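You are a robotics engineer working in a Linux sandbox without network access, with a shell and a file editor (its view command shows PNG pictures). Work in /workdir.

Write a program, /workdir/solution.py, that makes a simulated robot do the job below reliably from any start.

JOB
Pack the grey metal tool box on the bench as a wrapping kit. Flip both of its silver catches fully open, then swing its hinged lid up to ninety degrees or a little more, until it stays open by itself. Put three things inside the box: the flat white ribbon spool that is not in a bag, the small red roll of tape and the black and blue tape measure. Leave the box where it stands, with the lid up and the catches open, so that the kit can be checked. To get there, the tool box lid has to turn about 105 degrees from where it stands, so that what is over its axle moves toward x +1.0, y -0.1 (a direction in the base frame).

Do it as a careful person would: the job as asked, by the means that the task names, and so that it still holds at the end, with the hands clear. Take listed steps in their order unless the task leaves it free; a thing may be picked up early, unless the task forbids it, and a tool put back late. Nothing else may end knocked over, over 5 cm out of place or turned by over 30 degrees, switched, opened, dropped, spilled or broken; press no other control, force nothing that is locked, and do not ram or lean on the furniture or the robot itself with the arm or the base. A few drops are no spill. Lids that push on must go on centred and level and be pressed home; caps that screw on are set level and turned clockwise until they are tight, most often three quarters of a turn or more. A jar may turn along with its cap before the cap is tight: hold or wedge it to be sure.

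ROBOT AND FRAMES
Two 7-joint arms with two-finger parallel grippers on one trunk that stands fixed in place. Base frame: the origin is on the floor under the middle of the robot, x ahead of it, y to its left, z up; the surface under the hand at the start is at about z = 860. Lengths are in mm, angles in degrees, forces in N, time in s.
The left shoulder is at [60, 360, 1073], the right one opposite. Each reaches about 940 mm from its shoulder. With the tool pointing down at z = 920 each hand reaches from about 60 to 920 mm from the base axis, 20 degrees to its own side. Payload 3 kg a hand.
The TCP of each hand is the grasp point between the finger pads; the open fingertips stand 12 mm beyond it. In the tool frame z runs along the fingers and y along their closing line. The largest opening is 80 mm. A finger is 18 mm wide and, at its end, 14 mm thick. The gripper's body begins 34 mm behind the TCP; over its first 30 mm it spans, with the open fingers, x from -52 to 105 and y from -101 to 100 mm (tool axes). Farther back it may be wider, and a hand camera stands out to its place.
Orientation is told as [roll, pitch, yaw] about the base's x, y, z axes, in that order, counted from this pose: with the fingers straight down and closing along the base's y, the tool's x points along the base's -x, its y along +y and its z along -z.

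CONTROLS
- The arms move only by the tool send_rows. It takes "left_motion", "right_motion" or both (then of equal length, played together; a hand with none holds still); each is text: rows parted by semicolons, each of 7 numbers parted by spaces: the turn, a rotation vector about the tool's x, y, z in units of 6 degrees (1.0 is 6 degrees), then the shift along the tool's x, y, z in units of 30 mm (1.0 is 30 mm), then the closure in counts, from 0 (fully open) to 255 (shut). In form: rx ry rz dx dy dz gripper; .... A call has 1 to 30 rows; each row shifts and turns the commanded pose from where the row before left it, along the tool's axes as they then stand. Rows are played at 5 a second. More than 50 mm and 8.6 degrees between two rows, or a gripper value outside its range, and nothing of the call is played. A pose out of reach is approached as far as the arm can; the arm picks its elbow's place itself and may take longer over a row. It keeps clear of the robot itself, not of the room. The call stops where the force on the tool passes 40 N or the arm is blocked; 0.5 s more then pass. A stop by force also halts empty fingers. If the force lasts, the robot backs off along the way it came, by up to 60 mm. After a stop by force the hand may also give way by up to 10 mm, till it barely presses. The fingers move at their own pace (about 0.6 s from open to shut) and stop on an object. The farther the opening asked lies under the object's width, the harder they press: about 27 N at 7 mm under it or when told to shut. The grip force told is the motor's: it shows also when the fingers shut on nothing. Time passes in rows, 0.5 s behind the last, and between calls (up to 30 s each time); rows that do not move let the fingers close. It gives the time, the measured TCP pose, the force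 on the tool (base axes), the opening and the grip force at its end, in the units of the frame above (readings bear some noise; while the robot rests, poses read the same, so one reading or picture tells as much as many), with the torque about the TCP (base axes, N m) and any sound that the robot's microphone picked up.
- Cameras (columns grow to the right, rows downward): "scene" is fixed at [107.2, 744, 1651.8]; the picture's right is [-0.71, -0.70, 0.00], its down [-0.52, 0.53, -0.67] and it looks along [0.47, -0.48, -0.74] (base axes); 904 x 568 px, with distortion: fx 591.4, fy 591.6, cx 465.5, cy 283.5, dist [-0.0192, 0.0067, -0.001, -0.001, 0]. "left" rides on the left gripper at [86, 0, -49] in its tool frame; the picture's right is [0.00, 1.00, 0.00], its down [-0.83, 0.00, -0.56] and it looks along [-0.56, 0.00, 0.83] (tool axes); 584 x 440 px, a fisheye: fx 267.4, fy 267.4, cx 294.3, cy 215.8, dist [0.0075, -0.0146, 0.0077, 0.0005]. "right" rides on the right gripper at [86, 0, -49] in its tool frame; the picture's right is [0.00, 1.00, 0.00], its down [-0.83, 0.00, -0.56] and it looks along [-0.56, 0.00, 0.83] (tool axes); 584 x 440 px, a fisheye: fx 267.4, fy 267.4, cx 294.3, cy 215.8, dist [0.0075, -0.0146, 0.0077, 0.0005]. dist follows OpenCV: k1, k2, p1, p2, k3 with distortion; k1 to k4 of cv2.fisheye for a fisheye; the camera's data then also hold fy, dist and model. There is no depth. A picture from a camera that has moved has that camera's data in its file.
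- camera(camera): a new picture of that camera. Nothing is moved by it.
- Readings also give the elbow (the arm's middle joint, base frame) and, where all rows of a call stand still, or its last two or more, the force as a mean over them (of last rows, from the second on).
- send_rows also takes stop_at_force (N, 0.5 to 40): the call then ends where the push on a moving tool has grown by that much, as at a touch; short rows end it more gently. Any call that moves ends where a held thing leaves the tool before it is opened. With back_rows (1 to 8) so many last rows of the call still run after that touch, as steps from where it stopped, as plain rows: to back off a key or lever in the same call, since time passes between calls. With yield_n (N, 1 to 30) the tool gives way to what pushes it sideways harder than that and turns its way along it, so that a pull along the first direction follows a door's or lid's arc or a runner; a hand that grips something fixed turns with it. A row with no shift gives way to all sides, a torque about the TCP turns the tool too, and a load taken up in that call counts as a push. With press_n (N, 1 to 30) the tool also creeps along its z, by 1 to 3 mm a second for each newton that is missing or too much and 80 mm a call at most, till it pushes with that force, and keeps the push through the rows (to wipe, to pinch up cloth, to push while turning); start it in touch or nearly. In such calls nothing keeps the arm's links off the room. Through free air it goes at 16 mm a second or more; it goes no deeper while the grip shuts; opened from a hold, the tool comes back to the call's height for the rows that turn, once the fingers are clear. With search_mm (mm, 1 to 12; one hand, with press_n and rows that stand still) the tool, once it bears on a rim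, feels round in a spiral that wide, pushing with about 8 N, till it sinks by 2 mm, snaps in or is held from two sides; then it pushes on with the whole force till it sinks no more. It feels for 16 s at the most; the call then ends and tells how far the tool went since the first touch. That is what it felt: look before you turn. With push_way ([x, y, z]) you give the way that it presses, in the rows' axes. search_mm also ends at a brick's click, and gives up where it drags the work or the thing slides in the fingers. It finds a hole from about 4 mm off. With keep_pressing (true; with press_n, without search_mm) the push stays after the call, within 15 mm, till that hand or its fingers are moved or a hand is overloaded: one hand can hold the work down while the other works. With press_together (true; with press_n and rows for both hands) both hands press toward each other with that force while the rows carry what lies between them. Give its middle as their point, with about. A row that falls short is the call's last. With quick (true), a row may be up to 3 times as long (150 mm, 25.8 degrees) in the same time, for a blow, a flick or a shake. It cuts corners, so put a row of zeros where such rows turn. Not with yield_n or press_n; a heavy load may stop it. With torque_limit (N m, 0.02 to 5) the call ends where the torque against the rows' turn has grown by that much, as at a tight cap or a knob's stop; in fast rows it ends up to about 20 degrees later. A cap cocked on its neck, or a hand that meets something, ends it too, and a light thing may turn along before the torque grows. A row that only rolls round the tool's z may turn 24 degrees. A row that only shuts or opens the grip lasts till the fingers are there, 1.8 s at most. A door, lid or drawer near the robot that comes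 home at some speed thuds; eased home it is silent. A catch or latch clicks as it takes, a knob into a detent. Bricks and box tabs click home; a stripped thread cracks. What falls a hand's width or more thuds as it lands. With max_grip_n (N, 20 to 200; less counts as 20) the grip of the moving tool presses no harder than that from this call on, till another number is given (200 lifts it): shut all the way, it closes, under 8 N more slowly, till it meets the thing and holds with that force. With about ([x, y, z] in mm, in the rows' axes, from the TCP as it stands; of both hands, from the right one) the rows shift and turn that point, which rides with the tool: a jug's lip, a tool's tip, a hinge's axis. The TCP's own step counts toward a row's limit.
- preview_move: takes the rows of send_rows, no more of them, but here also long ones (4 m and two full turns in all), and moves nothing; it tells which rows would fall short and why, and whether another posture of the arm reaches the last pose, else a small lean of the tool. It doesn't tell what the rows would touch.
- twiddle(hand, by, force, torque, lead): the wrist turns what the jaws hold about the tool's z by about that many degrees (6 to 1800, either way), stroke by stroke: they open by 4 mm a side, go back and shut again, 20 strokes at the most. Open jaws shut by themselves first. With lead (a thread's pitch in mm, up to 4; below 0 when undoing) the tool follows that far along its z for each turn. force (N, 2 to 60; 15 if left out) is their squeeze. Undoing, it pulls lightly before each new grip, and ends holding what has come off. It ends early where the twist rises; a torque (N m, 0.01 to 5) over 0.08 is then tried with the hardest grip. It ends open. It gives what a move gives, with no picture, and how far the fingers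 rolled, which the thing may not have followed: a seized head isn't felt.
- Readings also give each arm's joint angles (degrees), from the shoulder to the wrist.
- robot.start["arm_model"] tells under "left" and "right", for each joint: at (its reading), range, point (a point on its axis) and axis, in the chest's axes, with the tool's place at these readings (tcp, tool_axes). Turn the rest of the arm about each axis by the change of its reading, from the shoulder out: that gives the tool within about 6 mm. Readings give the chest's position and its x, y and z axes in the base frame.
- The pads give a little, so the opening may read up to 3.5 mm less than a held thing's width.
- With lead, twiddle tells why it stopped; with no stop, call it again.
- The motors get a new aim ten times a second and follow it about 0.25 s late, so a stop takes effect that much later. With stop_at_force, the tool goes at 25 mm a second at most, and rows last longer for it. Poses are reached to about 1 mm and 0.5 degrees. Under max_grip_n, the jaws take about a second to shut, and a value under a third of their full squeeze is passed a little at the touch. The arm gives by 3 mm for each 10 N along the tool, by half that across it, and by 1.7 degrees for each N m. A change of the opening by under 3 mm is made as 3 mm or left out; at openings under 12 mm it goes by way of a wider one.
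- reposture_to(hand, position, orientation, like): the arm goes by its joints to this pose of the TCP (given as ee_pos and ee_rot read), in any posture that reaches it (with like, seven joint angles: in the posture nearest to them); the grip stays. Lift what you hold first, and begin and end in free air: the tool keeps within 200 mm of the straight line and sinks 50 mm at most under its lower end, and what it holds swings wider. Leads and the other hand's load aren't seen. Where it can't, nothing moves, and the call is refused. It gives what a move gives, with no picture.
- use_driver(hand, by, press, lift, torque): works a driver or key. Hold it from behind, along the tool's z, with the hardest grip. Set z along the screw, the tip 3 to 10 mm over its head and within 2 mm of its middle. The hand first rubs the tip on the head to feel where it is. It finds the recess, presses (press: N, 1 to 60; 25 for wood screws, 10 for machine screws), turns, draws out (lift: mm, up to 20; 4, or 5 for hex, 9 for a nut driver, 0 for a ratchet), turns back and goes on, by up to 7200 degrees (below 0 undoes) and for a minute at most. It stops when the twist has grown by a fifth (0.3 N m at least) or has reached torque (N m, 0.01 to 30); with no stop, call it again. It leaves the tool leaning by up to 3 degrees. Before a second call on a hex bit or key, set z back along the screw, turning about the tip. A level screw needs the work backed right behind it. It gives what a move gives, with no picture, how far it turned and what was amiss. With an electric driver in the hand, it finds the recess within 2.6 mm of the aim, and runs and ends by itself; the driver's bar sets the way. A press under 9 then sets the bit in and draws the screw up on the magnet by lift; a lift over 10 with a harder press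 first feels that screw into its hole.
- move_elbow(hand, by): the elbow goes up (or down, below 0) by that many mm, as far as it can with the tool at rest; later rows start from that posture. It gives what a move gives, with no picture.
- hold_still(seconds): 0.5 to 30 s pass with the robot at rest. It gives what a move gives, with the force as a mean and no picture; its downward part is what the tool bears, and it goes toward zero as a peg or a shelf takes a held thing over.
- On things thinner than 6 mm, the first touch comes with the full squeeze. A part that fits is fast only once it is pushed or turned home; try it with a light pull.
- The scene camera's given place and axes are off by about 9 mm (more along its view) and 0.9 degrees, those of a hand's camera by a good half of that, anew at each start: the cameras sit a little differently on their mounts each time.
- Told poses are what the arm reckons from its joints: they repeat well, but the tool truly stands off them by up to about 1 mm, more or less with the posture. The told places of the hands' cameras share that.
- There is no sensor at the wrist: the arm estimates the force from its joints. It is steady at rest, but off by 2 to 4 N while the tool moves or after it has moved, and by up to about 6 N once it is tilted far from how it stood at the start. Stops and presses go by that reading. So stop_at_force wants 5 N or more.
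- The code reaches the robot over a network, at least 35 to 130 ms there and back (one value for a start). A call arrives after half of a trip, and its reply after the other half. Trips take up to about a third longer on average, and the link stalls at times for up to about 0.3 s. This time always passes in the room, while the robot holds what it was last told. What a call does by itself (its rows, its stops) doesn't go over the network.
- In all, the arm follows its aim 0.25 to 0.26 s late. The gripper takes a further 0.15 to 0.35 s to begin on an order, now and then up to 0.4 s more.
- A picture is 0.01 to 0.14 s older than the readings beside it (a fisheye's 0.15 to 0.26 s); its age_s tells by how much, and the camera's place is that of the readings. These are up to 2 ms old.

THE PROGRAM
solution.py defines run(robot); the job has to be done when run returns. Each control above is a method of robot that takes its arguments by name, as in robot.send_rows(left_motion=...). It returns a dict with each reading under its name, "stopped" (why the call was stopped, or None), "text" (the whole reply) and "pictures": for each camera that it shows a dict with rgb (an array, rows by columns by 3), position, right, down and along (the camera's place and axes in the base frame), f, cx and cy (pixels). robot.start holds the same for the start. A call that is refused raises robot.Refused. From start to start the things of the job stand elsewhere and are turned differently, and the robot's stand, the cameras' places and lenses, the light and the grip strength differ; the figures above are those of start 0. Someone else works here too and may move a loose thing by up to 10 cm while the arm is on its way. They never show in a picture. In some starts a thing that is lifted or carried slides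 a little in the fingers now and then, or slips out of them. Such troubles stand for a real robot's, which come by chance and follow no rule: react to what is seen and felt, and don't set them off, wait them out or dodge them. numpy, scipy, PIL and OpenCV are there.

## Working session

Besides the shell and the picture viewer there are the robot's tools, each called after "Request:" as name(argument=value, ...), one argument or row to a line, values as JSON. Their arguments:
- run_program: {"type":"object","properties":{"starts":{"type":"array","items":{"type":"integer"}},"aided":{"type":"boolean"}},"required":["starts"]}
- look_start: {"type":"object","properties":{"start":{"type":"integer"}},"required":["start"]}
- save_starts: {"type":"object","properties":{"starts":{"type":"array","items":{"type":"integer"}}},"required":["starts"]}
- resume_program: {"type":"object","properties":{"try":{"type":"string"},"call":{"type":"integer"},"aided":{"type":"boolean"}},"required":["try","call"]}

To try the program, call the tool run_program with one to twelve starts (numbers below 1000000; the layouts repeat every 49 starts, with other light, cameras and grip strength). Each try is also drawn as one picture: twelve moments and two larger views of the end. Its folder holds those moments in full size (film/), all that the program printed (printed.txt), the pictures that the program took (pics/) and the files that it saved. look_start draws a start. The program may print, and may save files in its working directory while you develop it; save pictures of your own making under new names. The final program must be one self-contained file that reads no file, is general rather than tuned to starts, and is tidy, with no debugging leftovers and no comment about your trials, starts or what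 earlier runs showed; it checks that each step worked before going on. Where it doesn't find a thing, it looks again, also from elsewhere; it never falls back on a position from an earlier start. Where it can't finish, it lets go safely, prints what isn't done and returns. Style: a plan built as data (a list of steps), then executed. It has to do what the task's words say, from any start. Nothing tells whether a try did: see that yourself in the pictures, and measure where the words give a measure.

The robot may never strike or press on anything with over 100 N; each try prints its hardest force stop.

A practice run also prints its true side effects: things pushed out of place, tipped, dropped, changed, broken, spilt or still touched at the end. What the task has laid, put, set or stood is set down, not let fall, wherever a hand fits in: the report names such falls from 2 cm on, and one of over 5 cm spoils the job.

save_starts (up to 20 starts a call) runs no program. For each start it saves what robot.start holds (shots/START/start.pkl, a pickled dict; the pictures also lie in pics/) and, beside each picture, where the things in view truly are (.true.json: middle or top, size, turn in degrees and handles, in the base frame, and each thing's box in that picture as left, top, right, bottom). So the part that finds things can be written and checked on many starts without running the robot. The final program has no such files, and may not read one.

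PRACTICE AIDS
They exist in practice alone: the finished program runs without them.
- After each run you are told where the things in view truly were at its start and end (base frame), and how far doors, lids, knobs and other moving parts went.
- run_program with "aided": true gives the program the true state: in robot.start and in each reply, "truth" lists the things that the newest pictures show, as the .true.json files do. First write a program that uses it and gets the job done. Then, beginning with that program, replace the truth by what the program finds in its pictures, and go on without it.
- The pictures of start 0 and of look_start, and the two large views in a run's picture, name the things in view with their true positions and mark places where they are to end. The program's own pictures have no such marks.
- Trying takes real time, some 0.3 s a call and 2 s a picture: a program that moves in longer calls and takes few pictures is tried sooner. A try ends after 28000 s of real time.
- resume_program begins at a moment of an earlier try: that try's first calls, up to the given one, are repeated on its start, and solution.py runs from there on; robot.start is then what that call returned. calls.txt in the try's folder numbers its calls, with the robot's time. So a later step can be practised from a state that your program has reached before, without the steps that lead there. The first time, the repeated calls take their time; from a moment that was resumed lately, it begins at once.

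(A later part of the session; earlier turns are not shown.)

Request:
run_program(
  starts=[7010,7014,7018,7022,7026,7030,7034,7038,7042,7046,7050,7054],
)

```text
start 7010: the program ran to its end; ended at 375 s after 169 calls; force stops 0; side effects: none; picture: runs/029_start7010/film.png
truly, at the start (base frame, mm): left tool box catch middle [541.0, -322.0, 980.0], turned to 0.0 degrees (shut 0.0, open 80.0); right tool box catch middle [777.0, -368.0, 980.0], turned to 0.0 degrees (shut 0.0, open 80.0); tool box lid middle [685.0, -244.0, 1000.0], turned to -0.0 degrees (shut 0.0, open 105.0); ribbon spool middle [977.0, 397.0, 872.0], turned -90.0 degrees; insulating tape middle [509.0, 153.0, 869.0], turned 153.0 degrees; tool box middle [685.0, -244.0, 920.0], turned -11.0 degrees; tape measure middle [460.0, -20.0, 893.0], turned -114.0 degrees
truly, at the end (base frame, mm): left tool box catch middle [528.0, -318.0, 959.0], turned to 80.0 degrees (shut 0.0, open 80.0); right tool box catch middle [763.0, -366.0, 959.0], turned to 80.0 degrees (shut 0.0, open 80.0); tool box lid middle [713.0, -103.0, 1069.0], turned to 105.0 degrees (shut 0.0, open 105.0); ribbon spool middle [787.0, -274.0, 876.0], turned -173.0 degrees; tool box top [684.0, -244.0, 864.0], turned -11.0 degrees; insulating tape middle [613.0, -210.0, 873.0], turned -129.0 degrees; tool box middle [684.0, -244.0, 920.0], turned -11.0 degrees; tape measure middle [676.0, -285.0, 897.0], turned -110.0 degrees
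truly, parts that move: left tool box catch turns from 0 (shut) to 80 (open) degrees: 0 at the start, 0 to 80 on the way, 80 at the end; right tool box catch turns from 0 (shut) to 80 (open) degrees: 0 at the start, 0 to 80 on the way, 80 at the end; tool box lid turns from 0 (shut) to 105 (open) degrees: -0 at the start, -0 to 105 on the way, 105 at the end; parcel scale tare button slides from 0 (shut) to 2 (open) mm: -0 at the start, -0 to -0 on the way, -0 at the end; barcode scanner trigger turns from 0 (shut) to 12 (open) degrees: -0 at the start, -0 to -0 on the way, -0 at the end; clamshell lid turns from 0 (shut) to 170 (open) degrees: -0 at the start, -0 to -0 on the way, -0 at the end; right carton flap turns from 0 (shut) to 190 (open) degrees: -0 at the start, -0 to -0 on the way, -0 at the end
the kit is packed

start 7014: the program ran to its end; ended at 348 s after 154 calls; force stops 0; side effects: none; picture: runs/029_start7014/film.png
truly, at the start (base frame, mm): left tool box catch middle [519.0, -37.0, 980.0], turned to 0.0 degrees (shut 0.0, open 80.0); right tool box catch middle [396.0, -244.0, 980.0], turned to 0.0 degrees (shut 0.0, open 80.0); tool box lid middle [544.0, -199.0, 1000.0], turned to -0.0 degrees (shut 0.0, open 105.0); ribbon spool middle [877.0, 347.0, 872.0], turned -90.0 degrees; insulating tape middle [350.0, 388.0, 869.0], turned -80.0 degrees; tool box middle [544.0, -199.0, 920.0], turned -121.0 degrees; tape measure middle [396.0, 87.0, 893.0], turned -37.0 degrees; barcode scanner trigger middle [819.0, -478.0, 985.0], turned to -0.0 degrees (shut 0.0, open 12.0); barcode scanner middle [830.0, -510.0, 956.0], turned -160.0 degrees; small white box middle [648.0, 84.0, 890.0], turned -81.0 degrees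; bagged tool handle middle [598.0, 222.0, 871.0], turned -54.0 degrees
truly, at the end (base frame, mm): left tool box catch middle [526.0, -26.0, 959.0], turned to 80.0 degrees (shut 0.0, open 80.0); right tool box catch middle [403.0, -232.0, 959.0], turned to 80.0 degrees (shut 0.0, open 80.0); tool box lid middle [667.0, -272.0, 1069.0], turned to 105.0 degrees (shut 0.0, open 105.0); ribbon spool middle [594.0, -104.0, 876.0], turned -131.0 degrees; tool box top [544.0, -199.0, 864.0], turned -121.0 degrees; insulating tape middle [522.0, -275.0, 873.0], turned 59.0 degrees; tool box middle [544.0, -199.0, 920.0], turned -121.0 degrees; tape measure middle [507.0, -176.0, 897.0], turned 149.0 degrees
truly, parts that move: left tool box catch turns from 0 (shut) to 80 (open) degrees: 0 at the start, 0 to 80 on the way, 80 at the end; right tool box catch turns from 0 (shut) to 80 (open) degrees: 0 at the start, 0 to 80 on the way, 80 at the end; tool box lid turns from 0 (shut) to 105 (open) degrees: -0 at the start, -0 to 105 on the way, 105 at the end; barcode scanner trigger turns from 0 (shut) to 12 (open) degrees: -0 at the start, -0 to -0 on the way, -0 at the end; right carton flap turns from 0 (shut) to 190 (open) degrees: -0 at the start, -0 to -0 on the way, -0 at the end; terminal void key slides from 0 (shut) to 2 (open) mm: -0 at the start, -0 to -0 on the way, -0 at the end; terminal scrap key slides from 0 (shut) to 2 (open) mm: -0 at the start, -0 to -0 on the way, -0 at the end; parcel scale tare button slides from 0 (shut) to 2 (open) mm: -0 at the start, -0 to -0 on the way, -0 at the end
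the kit is packed

start 7018: the program ran to its end; ended at 377 s after 168 calls; force stops 0; side effects: none; picture: runs/029_start7018/film.png
truly, at the start (base frame, mm): left tool box catch middle [643.0, -288.0, 980.0], turned to 0.0 degrees (shut 0.0, open 80.0); right tool box catch middle [404.0, -267.0, 980.0], turned to 0.0 degrees (shut 0.0, open 80.0); tool box lid middle [508.0, -381.0, 1000.0], turned to -0.0 degrees (shut 0.0, open 105.0); ribbon spool middle [827.0, 297.0, 872.0], turned -90.0 degrees; insulating tape middle [327.0, 297.0, 869.0], turned 94.0 degrees; tool box middle [508.0, -381.0, 920.0], turned 175.0 degrees; tape measure middle [279.0, 110.0, 893.0], turned -46.0 degrees; small white box middle [598.0, 34.0, 890.0], turned -81.0 degrees; packing tape roll middle [754.0, -98.0, 896.0], turned -90.0 degrees; bagged tool handle middle [548.0, 172.0, 871.0], turned -54.0 degrees
truly, at the end (base frame, mm): left tool box catch middle [656.0, -290.0, 959.0], turned to 80.0 degrees (shut 0.0, open 80.0); right tool box catch middle [417.0, -269.0, 959.0], turned to 80.0 degrees (shut 0.0, open 80.0); tool box lid middle [496.0, -524.0, 1069.0], turned to 105.0 degrees (shut 0.0, open 105.0); ribbon spool middle [401.0, -383.0, 876.0], turned 126.0 degrees; tool box middle [509.0, -381.0, 920.0], turned 175.0 degrees; tape measure middle [513.0, -366.0, 897.0], turned -95.0 degrees
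truly, parts that move: left tool box catch turns from 0 (shut) to 80 (open) degrees: 0 at the start, 0 to 80 on the way, 80 at the end; right tool box catch turns from 0 (shut) to 80 (open) degrees: 0 at the start, 0 to 80 on the way, 80 at the end; tool box lid turns from 0 (shut) to 105 (open) degrees: -0 at the start, -0 to 105 on the way, 105 at the end; parcel scale tare button slides from 0 (shut) to 2 (open) mm: -0 at the start, -0 to -0 on the way, -0 at the end; barcode scanner trigger turns from 0 (shut) to 12 (open) degrees: -0 at the start, -0 to -0 on the way, -0 at the end; right carton flap turns from 0 (shut) to 190 (open) degrees: -0 at the start, -0 to -0 on the way, -0 at the end; left carton flap turns from 0 (shut) to 190 (open) degrees: -0 at the start, -0 to -0 on the way, -0 at the end; clamshell lid turns from 0 (shut) to 170 (open) degrees: -0 at the start, -0 to -0 on the way, -0 at the end
setback (pack the tape measure): the right arm was stopped on its way (stopped (right hand): the held thing left the tool; the commanded pose is now the measured one)
the kit is packed

start 7022: the program ran to its end; ended at 335 s after 148 calls; force stops 0; side effects: none; picture: runs/029_start7022/film.png
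truly, at the start (base frame, mm): left tool box catch middle [453.0, -340.0, 980.0], turned to 0.0 degrees (shut 0.0, open 80.0); right tool box catch middle [693.0, -340.0, 980.0], turned to 0.0 degrees (shut 0.0, open 80.0); tool box lid middle [579.0, -236.0, 1000.0], turned to -0.0 degrees (shut 0.0, open 105.0); ribbon spool middle [877.0, 397.0, 872.0], turned -90.0 degrees; insulating tape middle [419.0, 378.0, 869.0], turned 132.0 degrees; tool box middle [579.0, -236.0, 920.0], turned 0.0 degrees; tape measure middle [478.0, 29.0, 893.0], turned 62.0 degrees; small white box middle [648.0, 133.0, 890.0], turned -81.0 degrees; packing tape roll middle [804.0, 2.0, 896.0], turned -90.0 degrees
truly, at the end (base frame, mm): left tool box catch middle [440.0, -340.0, 959.0], turned to 80.0 degrees (shut 0.0, open 80.0); right tool box catch middle [680.0, -340.0, 959.0], turned to 80.0 degrees (shut 0.0, open 80.0); tool box lid middle [578.0, -93.0, 1069.0], turned to 105.0 degrees (shut 0.0, open 105.0); ribbon spool middle [470.0, -257.0, 876.0], turned 97.0 degrees; tool box top [579.0, -236.0, 864.0], turned 0.0 degrees; insulating tape middle [656.0, -218.0, 873.0], turned 3.0 degrees; tool box middle [579.0, -236.0, 920.0], turned 0.0 degrees; tape measure middle [579.0, -241.0, 897.0], turned -98.0 degrees
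truly, parts that move: left tool box catch turns from 0 (shut) to 80 (open) degrees: 0 at the start, 0 to 80 on the way, 80 at the end; right tool box catch turns from 0 (shut) to 80 (open) degrees: 0 at the start, 0 to 80 on the way, 80 at the end; tool box lid turns from 0 (shut) to 105 (open) degrees: -0 at the start, -0 to 105 on the way, 105 at the end; parcel scale tare button slides from 0 (shut) to 2 (open) mm: -0 at the start, -0 to -0 on the way, -0 at the end; barcode scanner trigger turns from 0 (shut) to 12 (open) degrees: -0 at the start, -0 to -0 on the way, -0 at the end; right carton flap turns from 0 (shut) to 190 (open) degrees: -0 at the start, -0 to -0 on the way, -0 at the end; clamshell lid turns from 0 (shut) to 170 (open) degrees: -0 at the start, -0 to -0 on the way, -0 at the end
the kit is packed

start 7026: the program ran to its end; ended at 364 s after 163 calls; force stops 0; side effects: none; picture: runs/029_start7026/film.png
truly, at the start (base frame, mm): left tool box catch middle [853.0, -104.0, 980.0], turned to 0.0 degrees (shut 0.0, open 80.0); right tool box catch middle [613.0, -102.0, 980.0], turned to 0.0 degrees (shut 0.0, open 80.0); tool box lid middle [726.0, -207.0, 1000.0], turned to -0.0 degrees (shut 0.0, open 105.0); ribbon spool middle [927.0, 447.0, 872.0], turned -90.0 degrees; insulating tape middle [333.0, 491.0, 869.0], turned 115.0 degrees; tool box middle [726.0, -207.0, 920.0], turned 180.0 degrees; tape measure middle [341.0, 252.0, 893.0], turned 173.0 degrees; small white box middle [698.0, 184.0, 890.0], turned -81.0 degrees
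truly, at the end (base frame, mm): left tool box catch middle [865.0, -104.0, 959.0], turned to 80.0 degrees (shut 0.0, open 80.0); right tool box catch middle [625.0, -102.0, 959.0], turned to 80.0 degrees (shut 0.0, open 80.0); tool box lid middle [725.0, -350.0, 1069.0], turned to 105.0 degrees (shut 0.0, open 105.0); ribbon spool middle [618.0, -204.0, 876.0], turned 111.0 degrees; insulating tape middle [803.0, -177.0, 873.0], turned -165.0 degrees; tool box middle [726.0, -207.0, 920.0], turned 180.0 degrees; tape measure middle [728.0, -161.0, 897.0], turned 90.0 degrees
truly, parts that move: left tool box catch turns from 0 (shut) to 80 (open) degrees: 0 at the start, 0 to 80 on the way, 80 at the end; right tool box catch turns from 0 (shut) to 80 (open) degrees: 0 at the start, 0 to 80 on the way, 80 at the end; tool box lid turns from 0 (shut) to 105 (open) degrees: -0 at the start, -0 to 105 on the way, 105 at the end; parcel scale tare button slides from 0 (shut) to 2 (open) mm: -0 at the start, -0 to -0 on the way, -0 at the end; barcode scanner trigger turns from 0 (shut) to 12 (open) degrees: -0 at the start, -0 to -0 on the way, -0 at the end; right carton flap turns from 0 (shut) to 190 (open) degrees: -0 at the start, -0 to -0 on the way, -0 at the end; left carton flap turns from 0 (shut) to 190 (open) degrees: -0 at the start, -0 to -0 on the way, -0 at the end; terminal scrap key slides from 0 (shut) to 2 (open) mm: -0 at the start, -0 to -0 on the way, -0 at the end
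the kit is packed

start 7030: the program ran to its end; ended at 404 s after 172 calls; force stops 0; side effects: none; picture: runs/029_start7030/film.png
truly, at the start (base frame, mm): left tool box catch middle [460.0, -124.0, 980.0], turned to 0.0 degrees (shut 0.0, open 80.0); right tool box catch middle [481.0, -363.0, 980.0], turned to 0.0 degrees (shut 0.0, open 80.0); tool box lid middle [575.0, -240.0, 1000.0], turned to -0.0 degrees (shut 0.0, open 105.0); ribbon spool middle [827.0, 347.0, 872.0], turned -90.0 degrees; insulating tape middle [382.0, 109.0, 869.0], turned -66.0 degrees; tool box middle [575.0, -240.0, 920.0], turned -85.0 degrees; tape measure middle [358.0, 12.0, 893.0], turned 74.0 degrees; small white box middle [598.0, 83.0, 890.0], turned -81.0 degrees; barcode scanner trigger middle [768.0, -479.0, 985.0], turned to -0.0 degrees (shut 0.0, open 12.0); barcode scanner middle [780.0, -510.0, 956.0], turned -160.0 degrees; packing tape roll middle [754.0, -48.0, 896.0], turned -90.0 degrees; bagged tool handle middle [548.0, 222.0, 871.0], turned -54.0 degrees; bagged pink case middle [754.0, 145.0, 876.0], turned -70.0 degrees
truly, at the end (base frame, mm): left tool box catch middle [458.0, -114.0, 959.0], turned to 80.0 degrees (shut 0.0, open 80.0); right tool box catch middle [480.0, -353.0, 959.0], turned to 80.0 degrees (shut 0.0, open 80.0); tool box lid middle [718.0, -229.0, 1069.0], turned to 105.0 degrees (shut 0.0, open 105.0); ribbon spool middle [560.0, -136.0, 876.0], turned 25.0 degrees; tool box top [575.0, -242.0, 864.0], turned -85.0 degrees; insulating tape middle [555.0, -322.0, 873.0], turned 118.0 degrees; tool box middle [575.0, -242.0, 920.0], turned -85.0 degrees; tape measure middle [530.0, -246.0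, 897.0], turned -174.0 degrees
truly, parts that move: left tool box catch turns from 0 (shut) to 80 (open) degrees: 0 at the start, 0 to 80 on the way, 80 at the end; right tool box catch turns from 0 (shut) to 80 (open) degrees: 0 at the start, 0 to 80 on the way, 80 at the end; tool box lid turns from 0 (shut) to 105 (open) degrees: -0 at the start, -0 to 105 on the way, 105 at the end; barcode scanner trigger turns from 0 (shut) to 12 (open) degrees: -0 at the start, -0 to -0 on the way, -0 at the end; right carton flap turns from 0 (shut) to 190 (open) degrees: -0 at the start, -0 to -0 on the way, -0 at the end; terminal scrap key slides from 0 (shut) to 2 (open) mm: -0 at the start, -0 to -0 on the way, -0 at the end; terminal void key slides from 0 (shut) to 2 (open) mm: -0 at the start, -0 to -0 on the way, -0 at the end; left carton flap turns from 0 (shut) to 190 (open) degrees: -0 at the start, -0 to -0 on the way, -0 at the end
setback (pack the roll of tape): the fingers did not close on the roll of tape
the kit is packed

start 7034: the program ran to its end; ended at 441 s after 190 calls; force stops 0; side effects: none; picture: runs/029_start7034/film.png
truly, at the start (base frame, mm): left tool box catch middle [522.0, -344.0, 980.0], turned to 0.0 degrees (shut 0.0, open 80.0); right tool box catch middle [755.0, -400.0, 980.0], turned to 0.0 degrees (shut 0.0, open 80.0); tool box lid middle [669.0, -272.0, 1000.0], turned to -0.0 degrees (shut 0.0, open 105.0); ribbon spool middle [927.0, 347.0, 872.0], turned -90.0 degrees; insulating tape middle [397.0, 470.0, 869.0], turned -122.0 degrees; tool box middle [669.0, -272.0, 920.0], turned -14.0 degrees; tape measure middle [513.0, 64.0, 893.0], turned 61.0 degrees; small white box middle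 [698.0, 84.0, 890.0], turned -81.0 degrees; bagged tool handle middle [648.0, 222.0, 871.0], turned -54.0 degrees
truly, at the end (base frame, mm): left tool box catch middle [510.0, -340.0, 959.0], turned to 80.0 degrees (shut 0.0, open 80.0); right tool box catch middle [743.0, -397.0, 959.0], turned to 80.0 degrees (shut 0.0, open 80.0); tool box lid middle [703.0, -133.0, 1069.0], turned to 105.0 degrees (shut 0.0, open 105.0); ribbon spool middle [566.0, -255.0, 876.0], turned -2.0 degrees; tool box top [670.0, -272.0, 864.0], turned -14.0 degrees; insulating tape middle [737.0, -319.0, 873.0], turned 84.0 degrees; tool box middle [670.0, -272.0, 920.0], turned -14.0 degrees; tape measure middle [659.0, -317.0, 897.0], turned 76.0 degrees
truly, parts that move: left tool box catch turns from 0 (shut) to 80 (open) degrees: 0 at the start, 0 to 80 on the way, 80 at the end; right tool box catch turns from 0 (shut) to 80 (open) degrees: 0 at the start, 0 to 80 on the way, 80 at the end; tool box lid turns from 0 (shut) to 105 (open) degrees: -0 at the start, -0 to 105 on the way, 105 at the end; parcel scale tare button slides from 0 (shut) to 2 (open) mm: -0 at the start, -0 to -0 on the way, -0 at the end; barcode scanner trigger turns from 0 (shut) to 12 (open) degrees: -0 at the start, -0 to -0 on the way, -0 at the end; right carton flap turns from 0 (shut) to 190 (open) degrees: -0 at the start, -0 to -0 on the way, -0 at the end; left carton flap turns from 0 (shut) to 190 (open) degrees: -0 at the start, -0 to -0 on the way, -0 at the end; terminal void key slides from 0 (shut) to 2 (open) mm: -0 at the start, -0 to -0 on the way, -0 at the end
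the kit is packed

start 7038: the program ran to its end; ended at 454 s after 196 calls; force stops 0; side effects: none; picture: runs/029_start7038/film.png
truly, at the start (base frame, mm): left tool box catch middle [703.0, -343.0, 980.0], turned to 0.0 degrees (shut 0.0, open 80.0); right tool box catch middle [739.0, -105.0, 980.0], turned to 0.0 degrees (shut 0.0, open 80.0); tool box lid middle [619.0, -202.0, 1000.0], turned to -0.0 degrees (shut 0.0, open 105.0); ribbon spool middle [927.0, 347.0, 872.0], turned -90.0 degrees; insulating tape middle [393.0, 433.0, 869.0], turned 11.0 degrees; tool box middle [619.0, -202.0, 920.0], turned 81.0 degrees; tape measure middle [491.0, 49.0, 893.0], turned 15.0 degrees; small white box middle [698.0, 83.0, 890.0], turned -81.0 degrees; bagged tool handle middle [648.0, 222.0, 871.0], turned -54.0 degrees; bagged spoon middle [685.0, 350.0, 867.0], turned -70.0 degrees
truly, at the end (base frame, mm): left tool box catch middle [700.0, -356.0, 959.0], turned to 80.0 degrees (shut 0.0, open 80.0); right tool box catch middle [737.0, -119.0, 959.0], turned to 80.0 degrees (shut 0.0, open 80.0); tool box lid middle [477.0, -180.0, 1069.0], turned to 105.0 degrees (shut 0.0, open 105.0); ribbon spool middle [590.0, -309.0, 876.0], turned 32.0 degrees; tool box top [619.0, -203.0, 864.0], turned 81.0 degrees; insulating tape middle [626.0, -126.0, 873.0], turned 88.0 degrees; tool box middle [619.0, -203.0, 920.0], turned 81.0 degrees; tape measure middle [617.0, -205.0, 897.0], turned 163.0 degrees
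truly, parts that move: left tool box catch turns from 0 (shut) to 80 (open) degrees: 0 at the start, 0 to 80 on the way, 80 at the end; right tool box catch turns from 0 (shut) to 80 (open) degrees: 0 at the start, 0 to 80 on the way, 80 at the end; tool box lid turns from 0 (shut) to 105 (open) degrees: -0 at the start, -0 to 105 on the way, 105 at the end; parcel scale tare button slides from 0 (shut) to 2 (open) mm: -0 at the start, -0 to -0 on the way, -0 at the end; barcode scanner trigger turns from 0 (shut) to 12 (open) degrees: -0 at the start, -0 to -0 on the way, -0 at the end; right carton flap turns from 0 (shut) to 190 (open) degrees: -0 at the start, -0 to -0 on the way, -0 at the end; terminal scrap key slides from 0 (shut) to 2 (open) mm: -0 at the start, -0 to -0 on the way, -0 at the end; terminal void key slides from 0 (shut) to 2 (open) mm: -0 at the start, -0 to -0 on the way, -0 at the end
setback (make room for the lid): the tape measure has slipped out
the kit is packed

start 7042: the program ran to its end; ended at 384 s after 164 calls; force stops 0; side effects: none; picture: runs/029_start7042/film.png
truly, at the start (base frame, mm): left tool box catch middle [496.0, -418.0, 980.0], turned to 0.0 degrees (shut 0.0, open 80.0); right tool box catch middle [730.0, -362.0, 980.0], turned to 0.0 degrees (shut 0.0, open 80.0); tool box lid middle [595.0, -287.0, 1000.0], turned to -0.0 degrees (shut 0.0, open 105.0); ribbon spool middle [827.0, 347.0, 872.0], turned -90.0 degrees; insulating tape middle [312.0, 439.0, 869.0], turned -154.0 degrees; tool box middle [595.0, -287.0, 920.0], turned 13.0 degrees; tape measure middle [369.0, 188.0, 893.0], turned 56.0 degrees; small white box middle [598.0, 83.0, 890.0], turned -81.0 degrees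; bagged tool handle middle [548.0, 222.0, 871.0], turned -54.0 degrees; packing tape roll middle [754.0, -48.0, 896.0], turned -90.0 degrees; bagged pink case middle [754.0, 145.0, 876.0], turned -70.0 degrees; barcode scanner trigger middle [768.0, -479.0, 985.0], turned to -0.0 degrees (shut 0.0, open 12.0); barcode scanner middle [780.0, -510.0, 956.0], turned -160.0 degrees
truly, at the end (base frame, mm): left tool box catch middle [482.0, -421.0, 959.0], turned to 80.0 degrees (shut 0.0, open 80.0); tool box lid middle [561.0, -148.0, 1069.0], turned to 105.0 degrees (shut 0.0, open 105.0); ribbon spool middle [490.0, -320.0, 876.0], turned 10.0 degrees; tool box top [594.0, -288.0, 864.0], turned 13.0 degrees; insulating tape middle [669.0, -278.0, 873.0], turned -140.0 degrees; tool box middle [594.0, -288.0, 920.0], turned 13.0 degrees; tape measure middle [604.0, -332.0, 897.0], turned 103.0 degrees
truly, parts that move: left tool box catch turns from 0 (shut) to 80 (open) degrees: 0 at the start, 0 to 80 on the way, 80 at the end; right tool box catch turns from 0 (shut) to 80 (open) degrees: 0 at the start, 0 to 80 on the way, 80 at the end; tool box lid turns from 0 (shut) to 105 (open) degrees: -0 at the start, -0 to 105 on the way, 105 at the end; barcode scanner trigger turns from 0 (shut) to 12 (open) degrees: -0 at the start, -0 to -0 on the way, -0 at the end; parcel scale tare button slides from 0 (shut) to 2 (open) mm: -0 at the start, -0 to -0 on the way, -0 at the end; right carton flap turns from 0 (shut) to 190 (open) degrees: -0 at the start, -0 to -0 on the way, -0 at the end; terminal scrap key slides from 0 (shut) to 2 (open) mm: -0 at the start, -0 to -0 on the way, -0 at the end; terminal repair key slides from 0 (shut) to 2 (open) mm: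 -0 at the start, -0 to -0 on the way, -0 at the end
the kit is packed

start 7046: the program ran to its end; ended at 333 s after 149 calls; force stops 0; side effects: none; picture: runs/029_start7046/film.png
truly, at the start (base frame, mm): left tool box catch middle [468.0, -128.0, 980.0], turned to 0.0 degrees (shut 0.0, open 80.0); right tool box catch middle [373.0, -349.0, 980.0], turned to 0.0 degrees (shut 0.0, open 80.0); tool box lid middle [514.0, -285.0, 1000.0], turned to -0.0 degrees (shut 0.0, open 105.0); ribbon spool middle [827.0, 347.0, 872.0], turned -90.0 degrees; insulating tape middle [356.0, 29.0, 869.0], turned 34.0 degrees; tool box middle [514.0, -285.0, 920.0], turned -113.0 degrees; tape measure middle [285.0, 141.0, 893.0], turned 67.0 degrees; small white box middle [598.0, 84.0, 890.0], turned -81.0 degrees; packing tape roll middle [754.0, -48.0, 896.0], turned -90.0 degrees; bagged pink case middle [754.0, 145.0, 876.0], turned -70.0 degrees; bagged tool handle middle [548.0, 222.0, 871.0], turned -54.0 degrees; left carton flap middle [998.0, -40.0, 1062.0], turned to -0.0 degrees (shut 0.0, open 190.0); terminal power key middle [1052.0, 15.0, 1276.0], slid to -0.0 (shut 0.0, open 2.0); terminal restock key middle [1052.0, -55.0, 1276.0], slid to -0.0 (shut 0.0, open 2.0); bagged strap middle [699.0, 272.0, 869.0], turned -78.0 degrees; bagged ball middle [897.0, 120.0, 887.0], turned -62.0 degrees
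truly, at the end (base frame, mm): left tool box catch middle [474.0, -116.0, 959.0], turned to 80.0 degrees (shut 0.0, open 80.0); right tool box catch middle [379.0, -336.0, 959.0], turned to 80.0 degrees (shut 0.0, open 80.0); tool box lid middle [646.0, -341.0, 1069.0], turned to 105.0 degrees (shut 0.0, open 105.0); ribbon spool middle [552.0, -182.0, 876.0], turned -8.0 degrees; tool box top [514.0, -284.0, 864.0], turned -113.0 degrees; insulating tape middle [459.0, -342.0, 873.0], turned -162.0 degrees; tool box middle [514.0, -284.0, 920.0], turned -113.0 degrees; tape measure middle [472.0, -265.0, 897.0], turned -23.0 degrees
truly, parts that move: left tool box catch turns from 0 (shut) to 80 (open) degrees: 0 at the start, 0 to 80 on the way, 80 at the end; right tool box catch turns from 0 (shut) to 80 (open) degrees: 0 at the start, 0 to 80 on the way, 80 at the end; tool box lid turns from 0 (shut) to 105 (open) degrees: -0 at the start, -0 to 105 on the way, 105 at the end; left carton flap turns from 0 (shut) to 190 (open) degrees: -0 at the start, -0 to -0 on the way, -0 at the end; terminal power key slides from 0 (shut) to 2 (open) mm: -0 at the start, -0 to -0 on the way, -0 at the end; terminal restock key slides from 0 (shut) to 2 (open) mm: -0 at the start, -0 to -0 on the way, -0 at the end; parcel scale tare button slides from 0 (shut) to 2 (open) mm: -0 at the start, -0 to -0 on the way, -0 at the end; barcode scanner trigger turns from 0 (shut) to 12 (open) degrees: -0 at the start, -0 to -0 on the way, -0 at the end
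the kit is packed

start 7050: the program ran to its end; ended at 395 s after 164 calls; force stops 0; side effects: none; picture: runs/029_start7050/film.png
truly, at the start (base frame, mm): left tool box catch middle [669.0, -394.0, 980.0], turned to 0.0 degrees (shut 0.0, open 80.0); right tool box catch middle [667.0, -154.0, 980.0], turned to 0.0 degrees (shut 0.0, open 80.0); tool box lid middle [564.0, -269.0, 1000.0], turned to -0.0 degrees (shut 0.0, open 105.0); ribbon spool middle [927.0, 347.0, 872.0], turned -90.0 degrees; insulating tape middle [450.0, 422.0, 869.0], turned -9.0 degrees; tool box middle [564.0, -269.0, 920.0], turned 90.0 degrees; tape measure middle [318.0, 207.0, 893.0], turned -92.0 degrees; small white box middle [698.0, 84.0, 890.0], turned -81.0 degrees; bagged tool handle middle [648.0, 222.0, 871.0], turned -54.0 degrees
truly, at the end (base frame, mm): left tool box catch middle [669.0, -408.0, 959.0], turned to 80.0 degrees (shut 0.0, open 80.0); right tool box catch middle [668.0, -168.0, 959.0], turned to 80.0 degrees (shut 0.0, open 80.0); tool box lid middle [421.0, -271.0, 1069.0], turned to 105.0 degrees (shut 0.0, open 105.0); ribbon spool middle [556.0, -376.0, 876.0], turned 95.0 degrees; tool box top [564.0, -270.0, 864.0], turned 90.0 degrees; insulating tape middle [545.0, -194.0, 873.0], turned 103.0 degrees; tool box middle [564.0, -270.0, 920.0], turned 90.0 degrees; tape measure middle [563.0, -270.0, 897.0], turned -172.0 degrees
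truly, parts that move: left tool box catch turns from 0 (shut) to 80 (open) degrees: 0 at the start, 0 to 80 on the way, 80 at the end; right tool box catch turns from 0 (shut) to 80 (open) degrees: 0 at the start, 0 to 80 on the way, 80 at the end; tool box lid turns from 0 (shut) to 105 (open) degrees: -0 at the start, -0 to 105 on the way, 105 at the end; barcode scanner trigger turns from 0 (shut) to 12 (open) degrees: -0 at the start, -0 to -0 on the way, -0 at the end; right carton flap turns from 0 (shut) to 190 (open) degrees: -0 at the start, -0 to -0 on the way, -0 at the end; terminal void key slides from 0 (shut) to 2 (open) mm: -0 at the start, -0 to -0 on the way, -0 at the end; parcel scale tare button slides from 0 (shut) to 2 (open) mm: -0 at the start, -0 to -0 on the way, -0 at the end; left carton flap turns from 0 (shut) to 190 (open) degrees: -0 at the start, -0 to -0 on the way, -0 at the end
the kit is packed

start 7054: the program ran to its end; ended at 492 s after 218 calls; force stops 0; side effects: none; picture: runs/029_start7054/film.png
truly, at the start (base frame, mm): left tool box catch middle [565.0, -431.0, 980.0], turned to 0.0 degrees (shut 0.0, open 80.0); right tool box catch middle [613.0, -196.0, 980.0], turned to 0.0 degrees (shut 0.0, open 80.0); tool box lid middle [488.0, -287.0, 1000.0], turned to -0.0 degrees (shut 0.0, open 105.0); ribbon spool middle [827.0, 347.0, 872.0], turned -90.0 degrees; insulating tape middle [291.0, 216.0, 869.0], turned 40.0 degrees; tool box middle [488.0, -287.0, 920.0], turned 78.0 degrees; tape measure middle [251.0, -97.0, 893.0], turned -46.0 degrees; small white box middle [598.0, 83.0, 890.0], turned -81.0 degrees
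truly, at the end (base frame, mm): left tool box catch middle [563.0, -445.0, 959.0], turned to 80.0 degrees (shut 0.0, open 80.0); right tool box catch middle [609.0, -210.0, 959.0], turned to 80.0 degrees (shut 0.0, open 80.0); tool box lid middle [347.0, -261.0, 1069.0], turned to 105.0 degrees (shut 0.0, open 105.0); ribbon spool middle [516.0, -182.0, 876.0], turned -79.0 degrees; insulating tape middle [479.0, -364.0, 873.0], turned 34.0 degrees; tool box middle [487.0, -289.0, 920.0], turned 79.0 degrees; tape measure middle [490.0, -289.0, 897.0], turned 161.0 degrees
truly, parts that move: left tool box catch turns from 0 (shut) to 80 (open) degrees: 0 at the start, 0 to 80 on the way, 80 at the end; right tool box catch turns from 0 (shut) to 80 (open) degrees: 0 at the start, 0 to 80 on the way, 80 at the end; tool box lid turns from 0 (shut) to 105 (open) degrees: -0 at the start, -0 to 105 on the way, 105 at the end; parcel scale tare button slides from 0 (shut) to 2 (open) mm: -0 at the start, -0 to -0 on the way, -0 at the end; barcode scanner trigger turns from 0 (shut) to 12 (open) degrees: -0 at the start, -0 to -0 on the way, -0 at the end; right carton flap turns from 0 (shut) to 190 (open) degrees: -0 at the start, -0 to -0 on the way, -0 at the end; left carton flap turns from 0 (shut) to 190 (open) degrees: -0 at the start, -0 to -0 on the way, -0 at the end; clamshell lid turns from 0 (shut) to 170 (open) degrees: -0 at the start, -0 to -0 on the way, -0 at the end
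setback (pack the ribbon spool): the left hand fell short of its aim (stopped in row 9 (left hand): the held thing left the tool; the commanded pose is now the measured one)
setback (pack the ribbon spool): the left hand fell short of its aim (stopped in row 9 (left hand): the held thing left the tool; the commanded pose is now the measured one)
setback (pack the roll of tape): the roll of tape is not where it was
the kit is packed
```

```bash
cd /workdir && md5sum solution.py && ls runs/029_start7018/ && ls runs/029_start7018/pics | grep png | tail -8 && cat runs/029_start7018/printed.txt
```

```text
c0487d9a514ba3ab528e57d3a45346cf  solution.py
calls.txt
film
film.png
pics
printed.txt
solution.py
162_left.png
165_left.png
173_right.png
177_right.png
191_right.png
194_right.png
198_right.png
201_right.png
setback (pack the tape measure): the right arm was stopped on its way (stopped (right hand): the held thing left the tool; the commanded pose is now the measured one)
the kit is packed
```

View /workdir/runs/029_start7018/film.png

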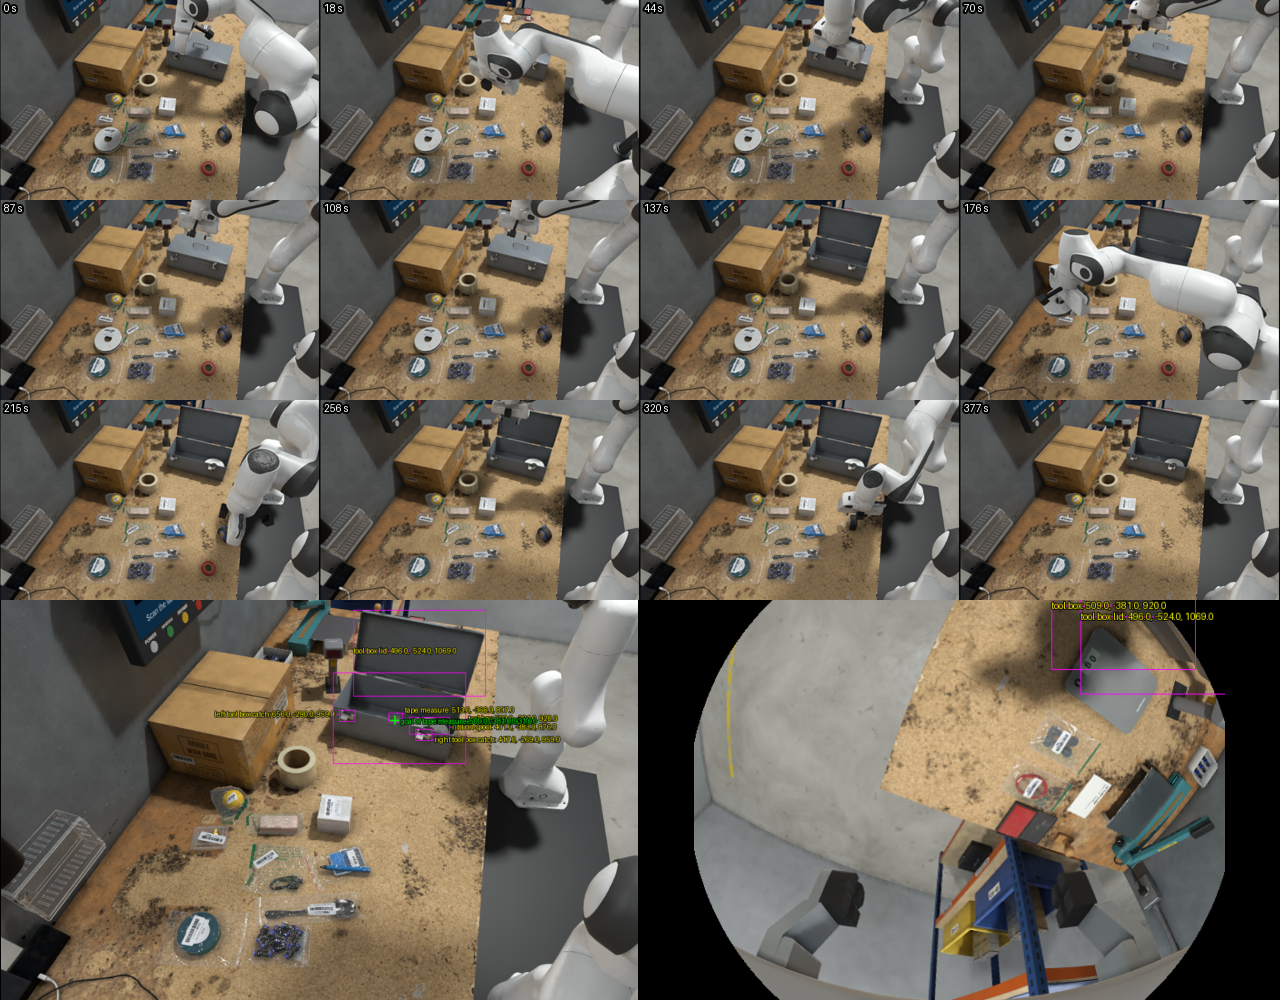

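View /workdir/runs/029_start7018/pics/201_right.png

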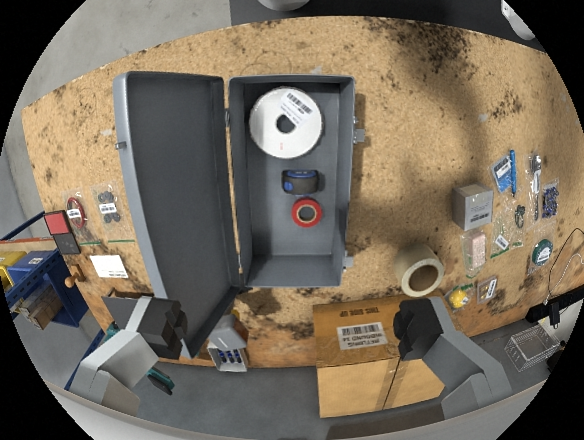

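View /workdir/runs/029_start7018/pics/198_right.png

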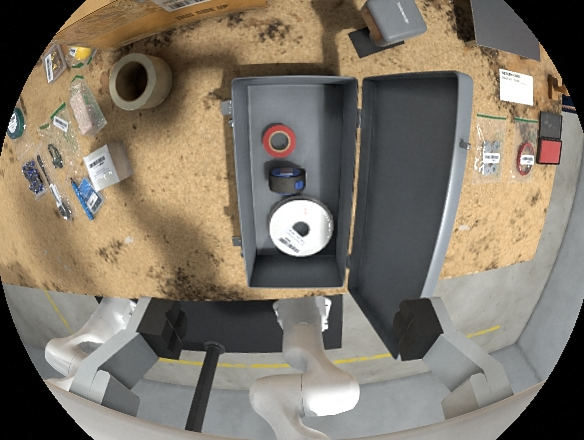

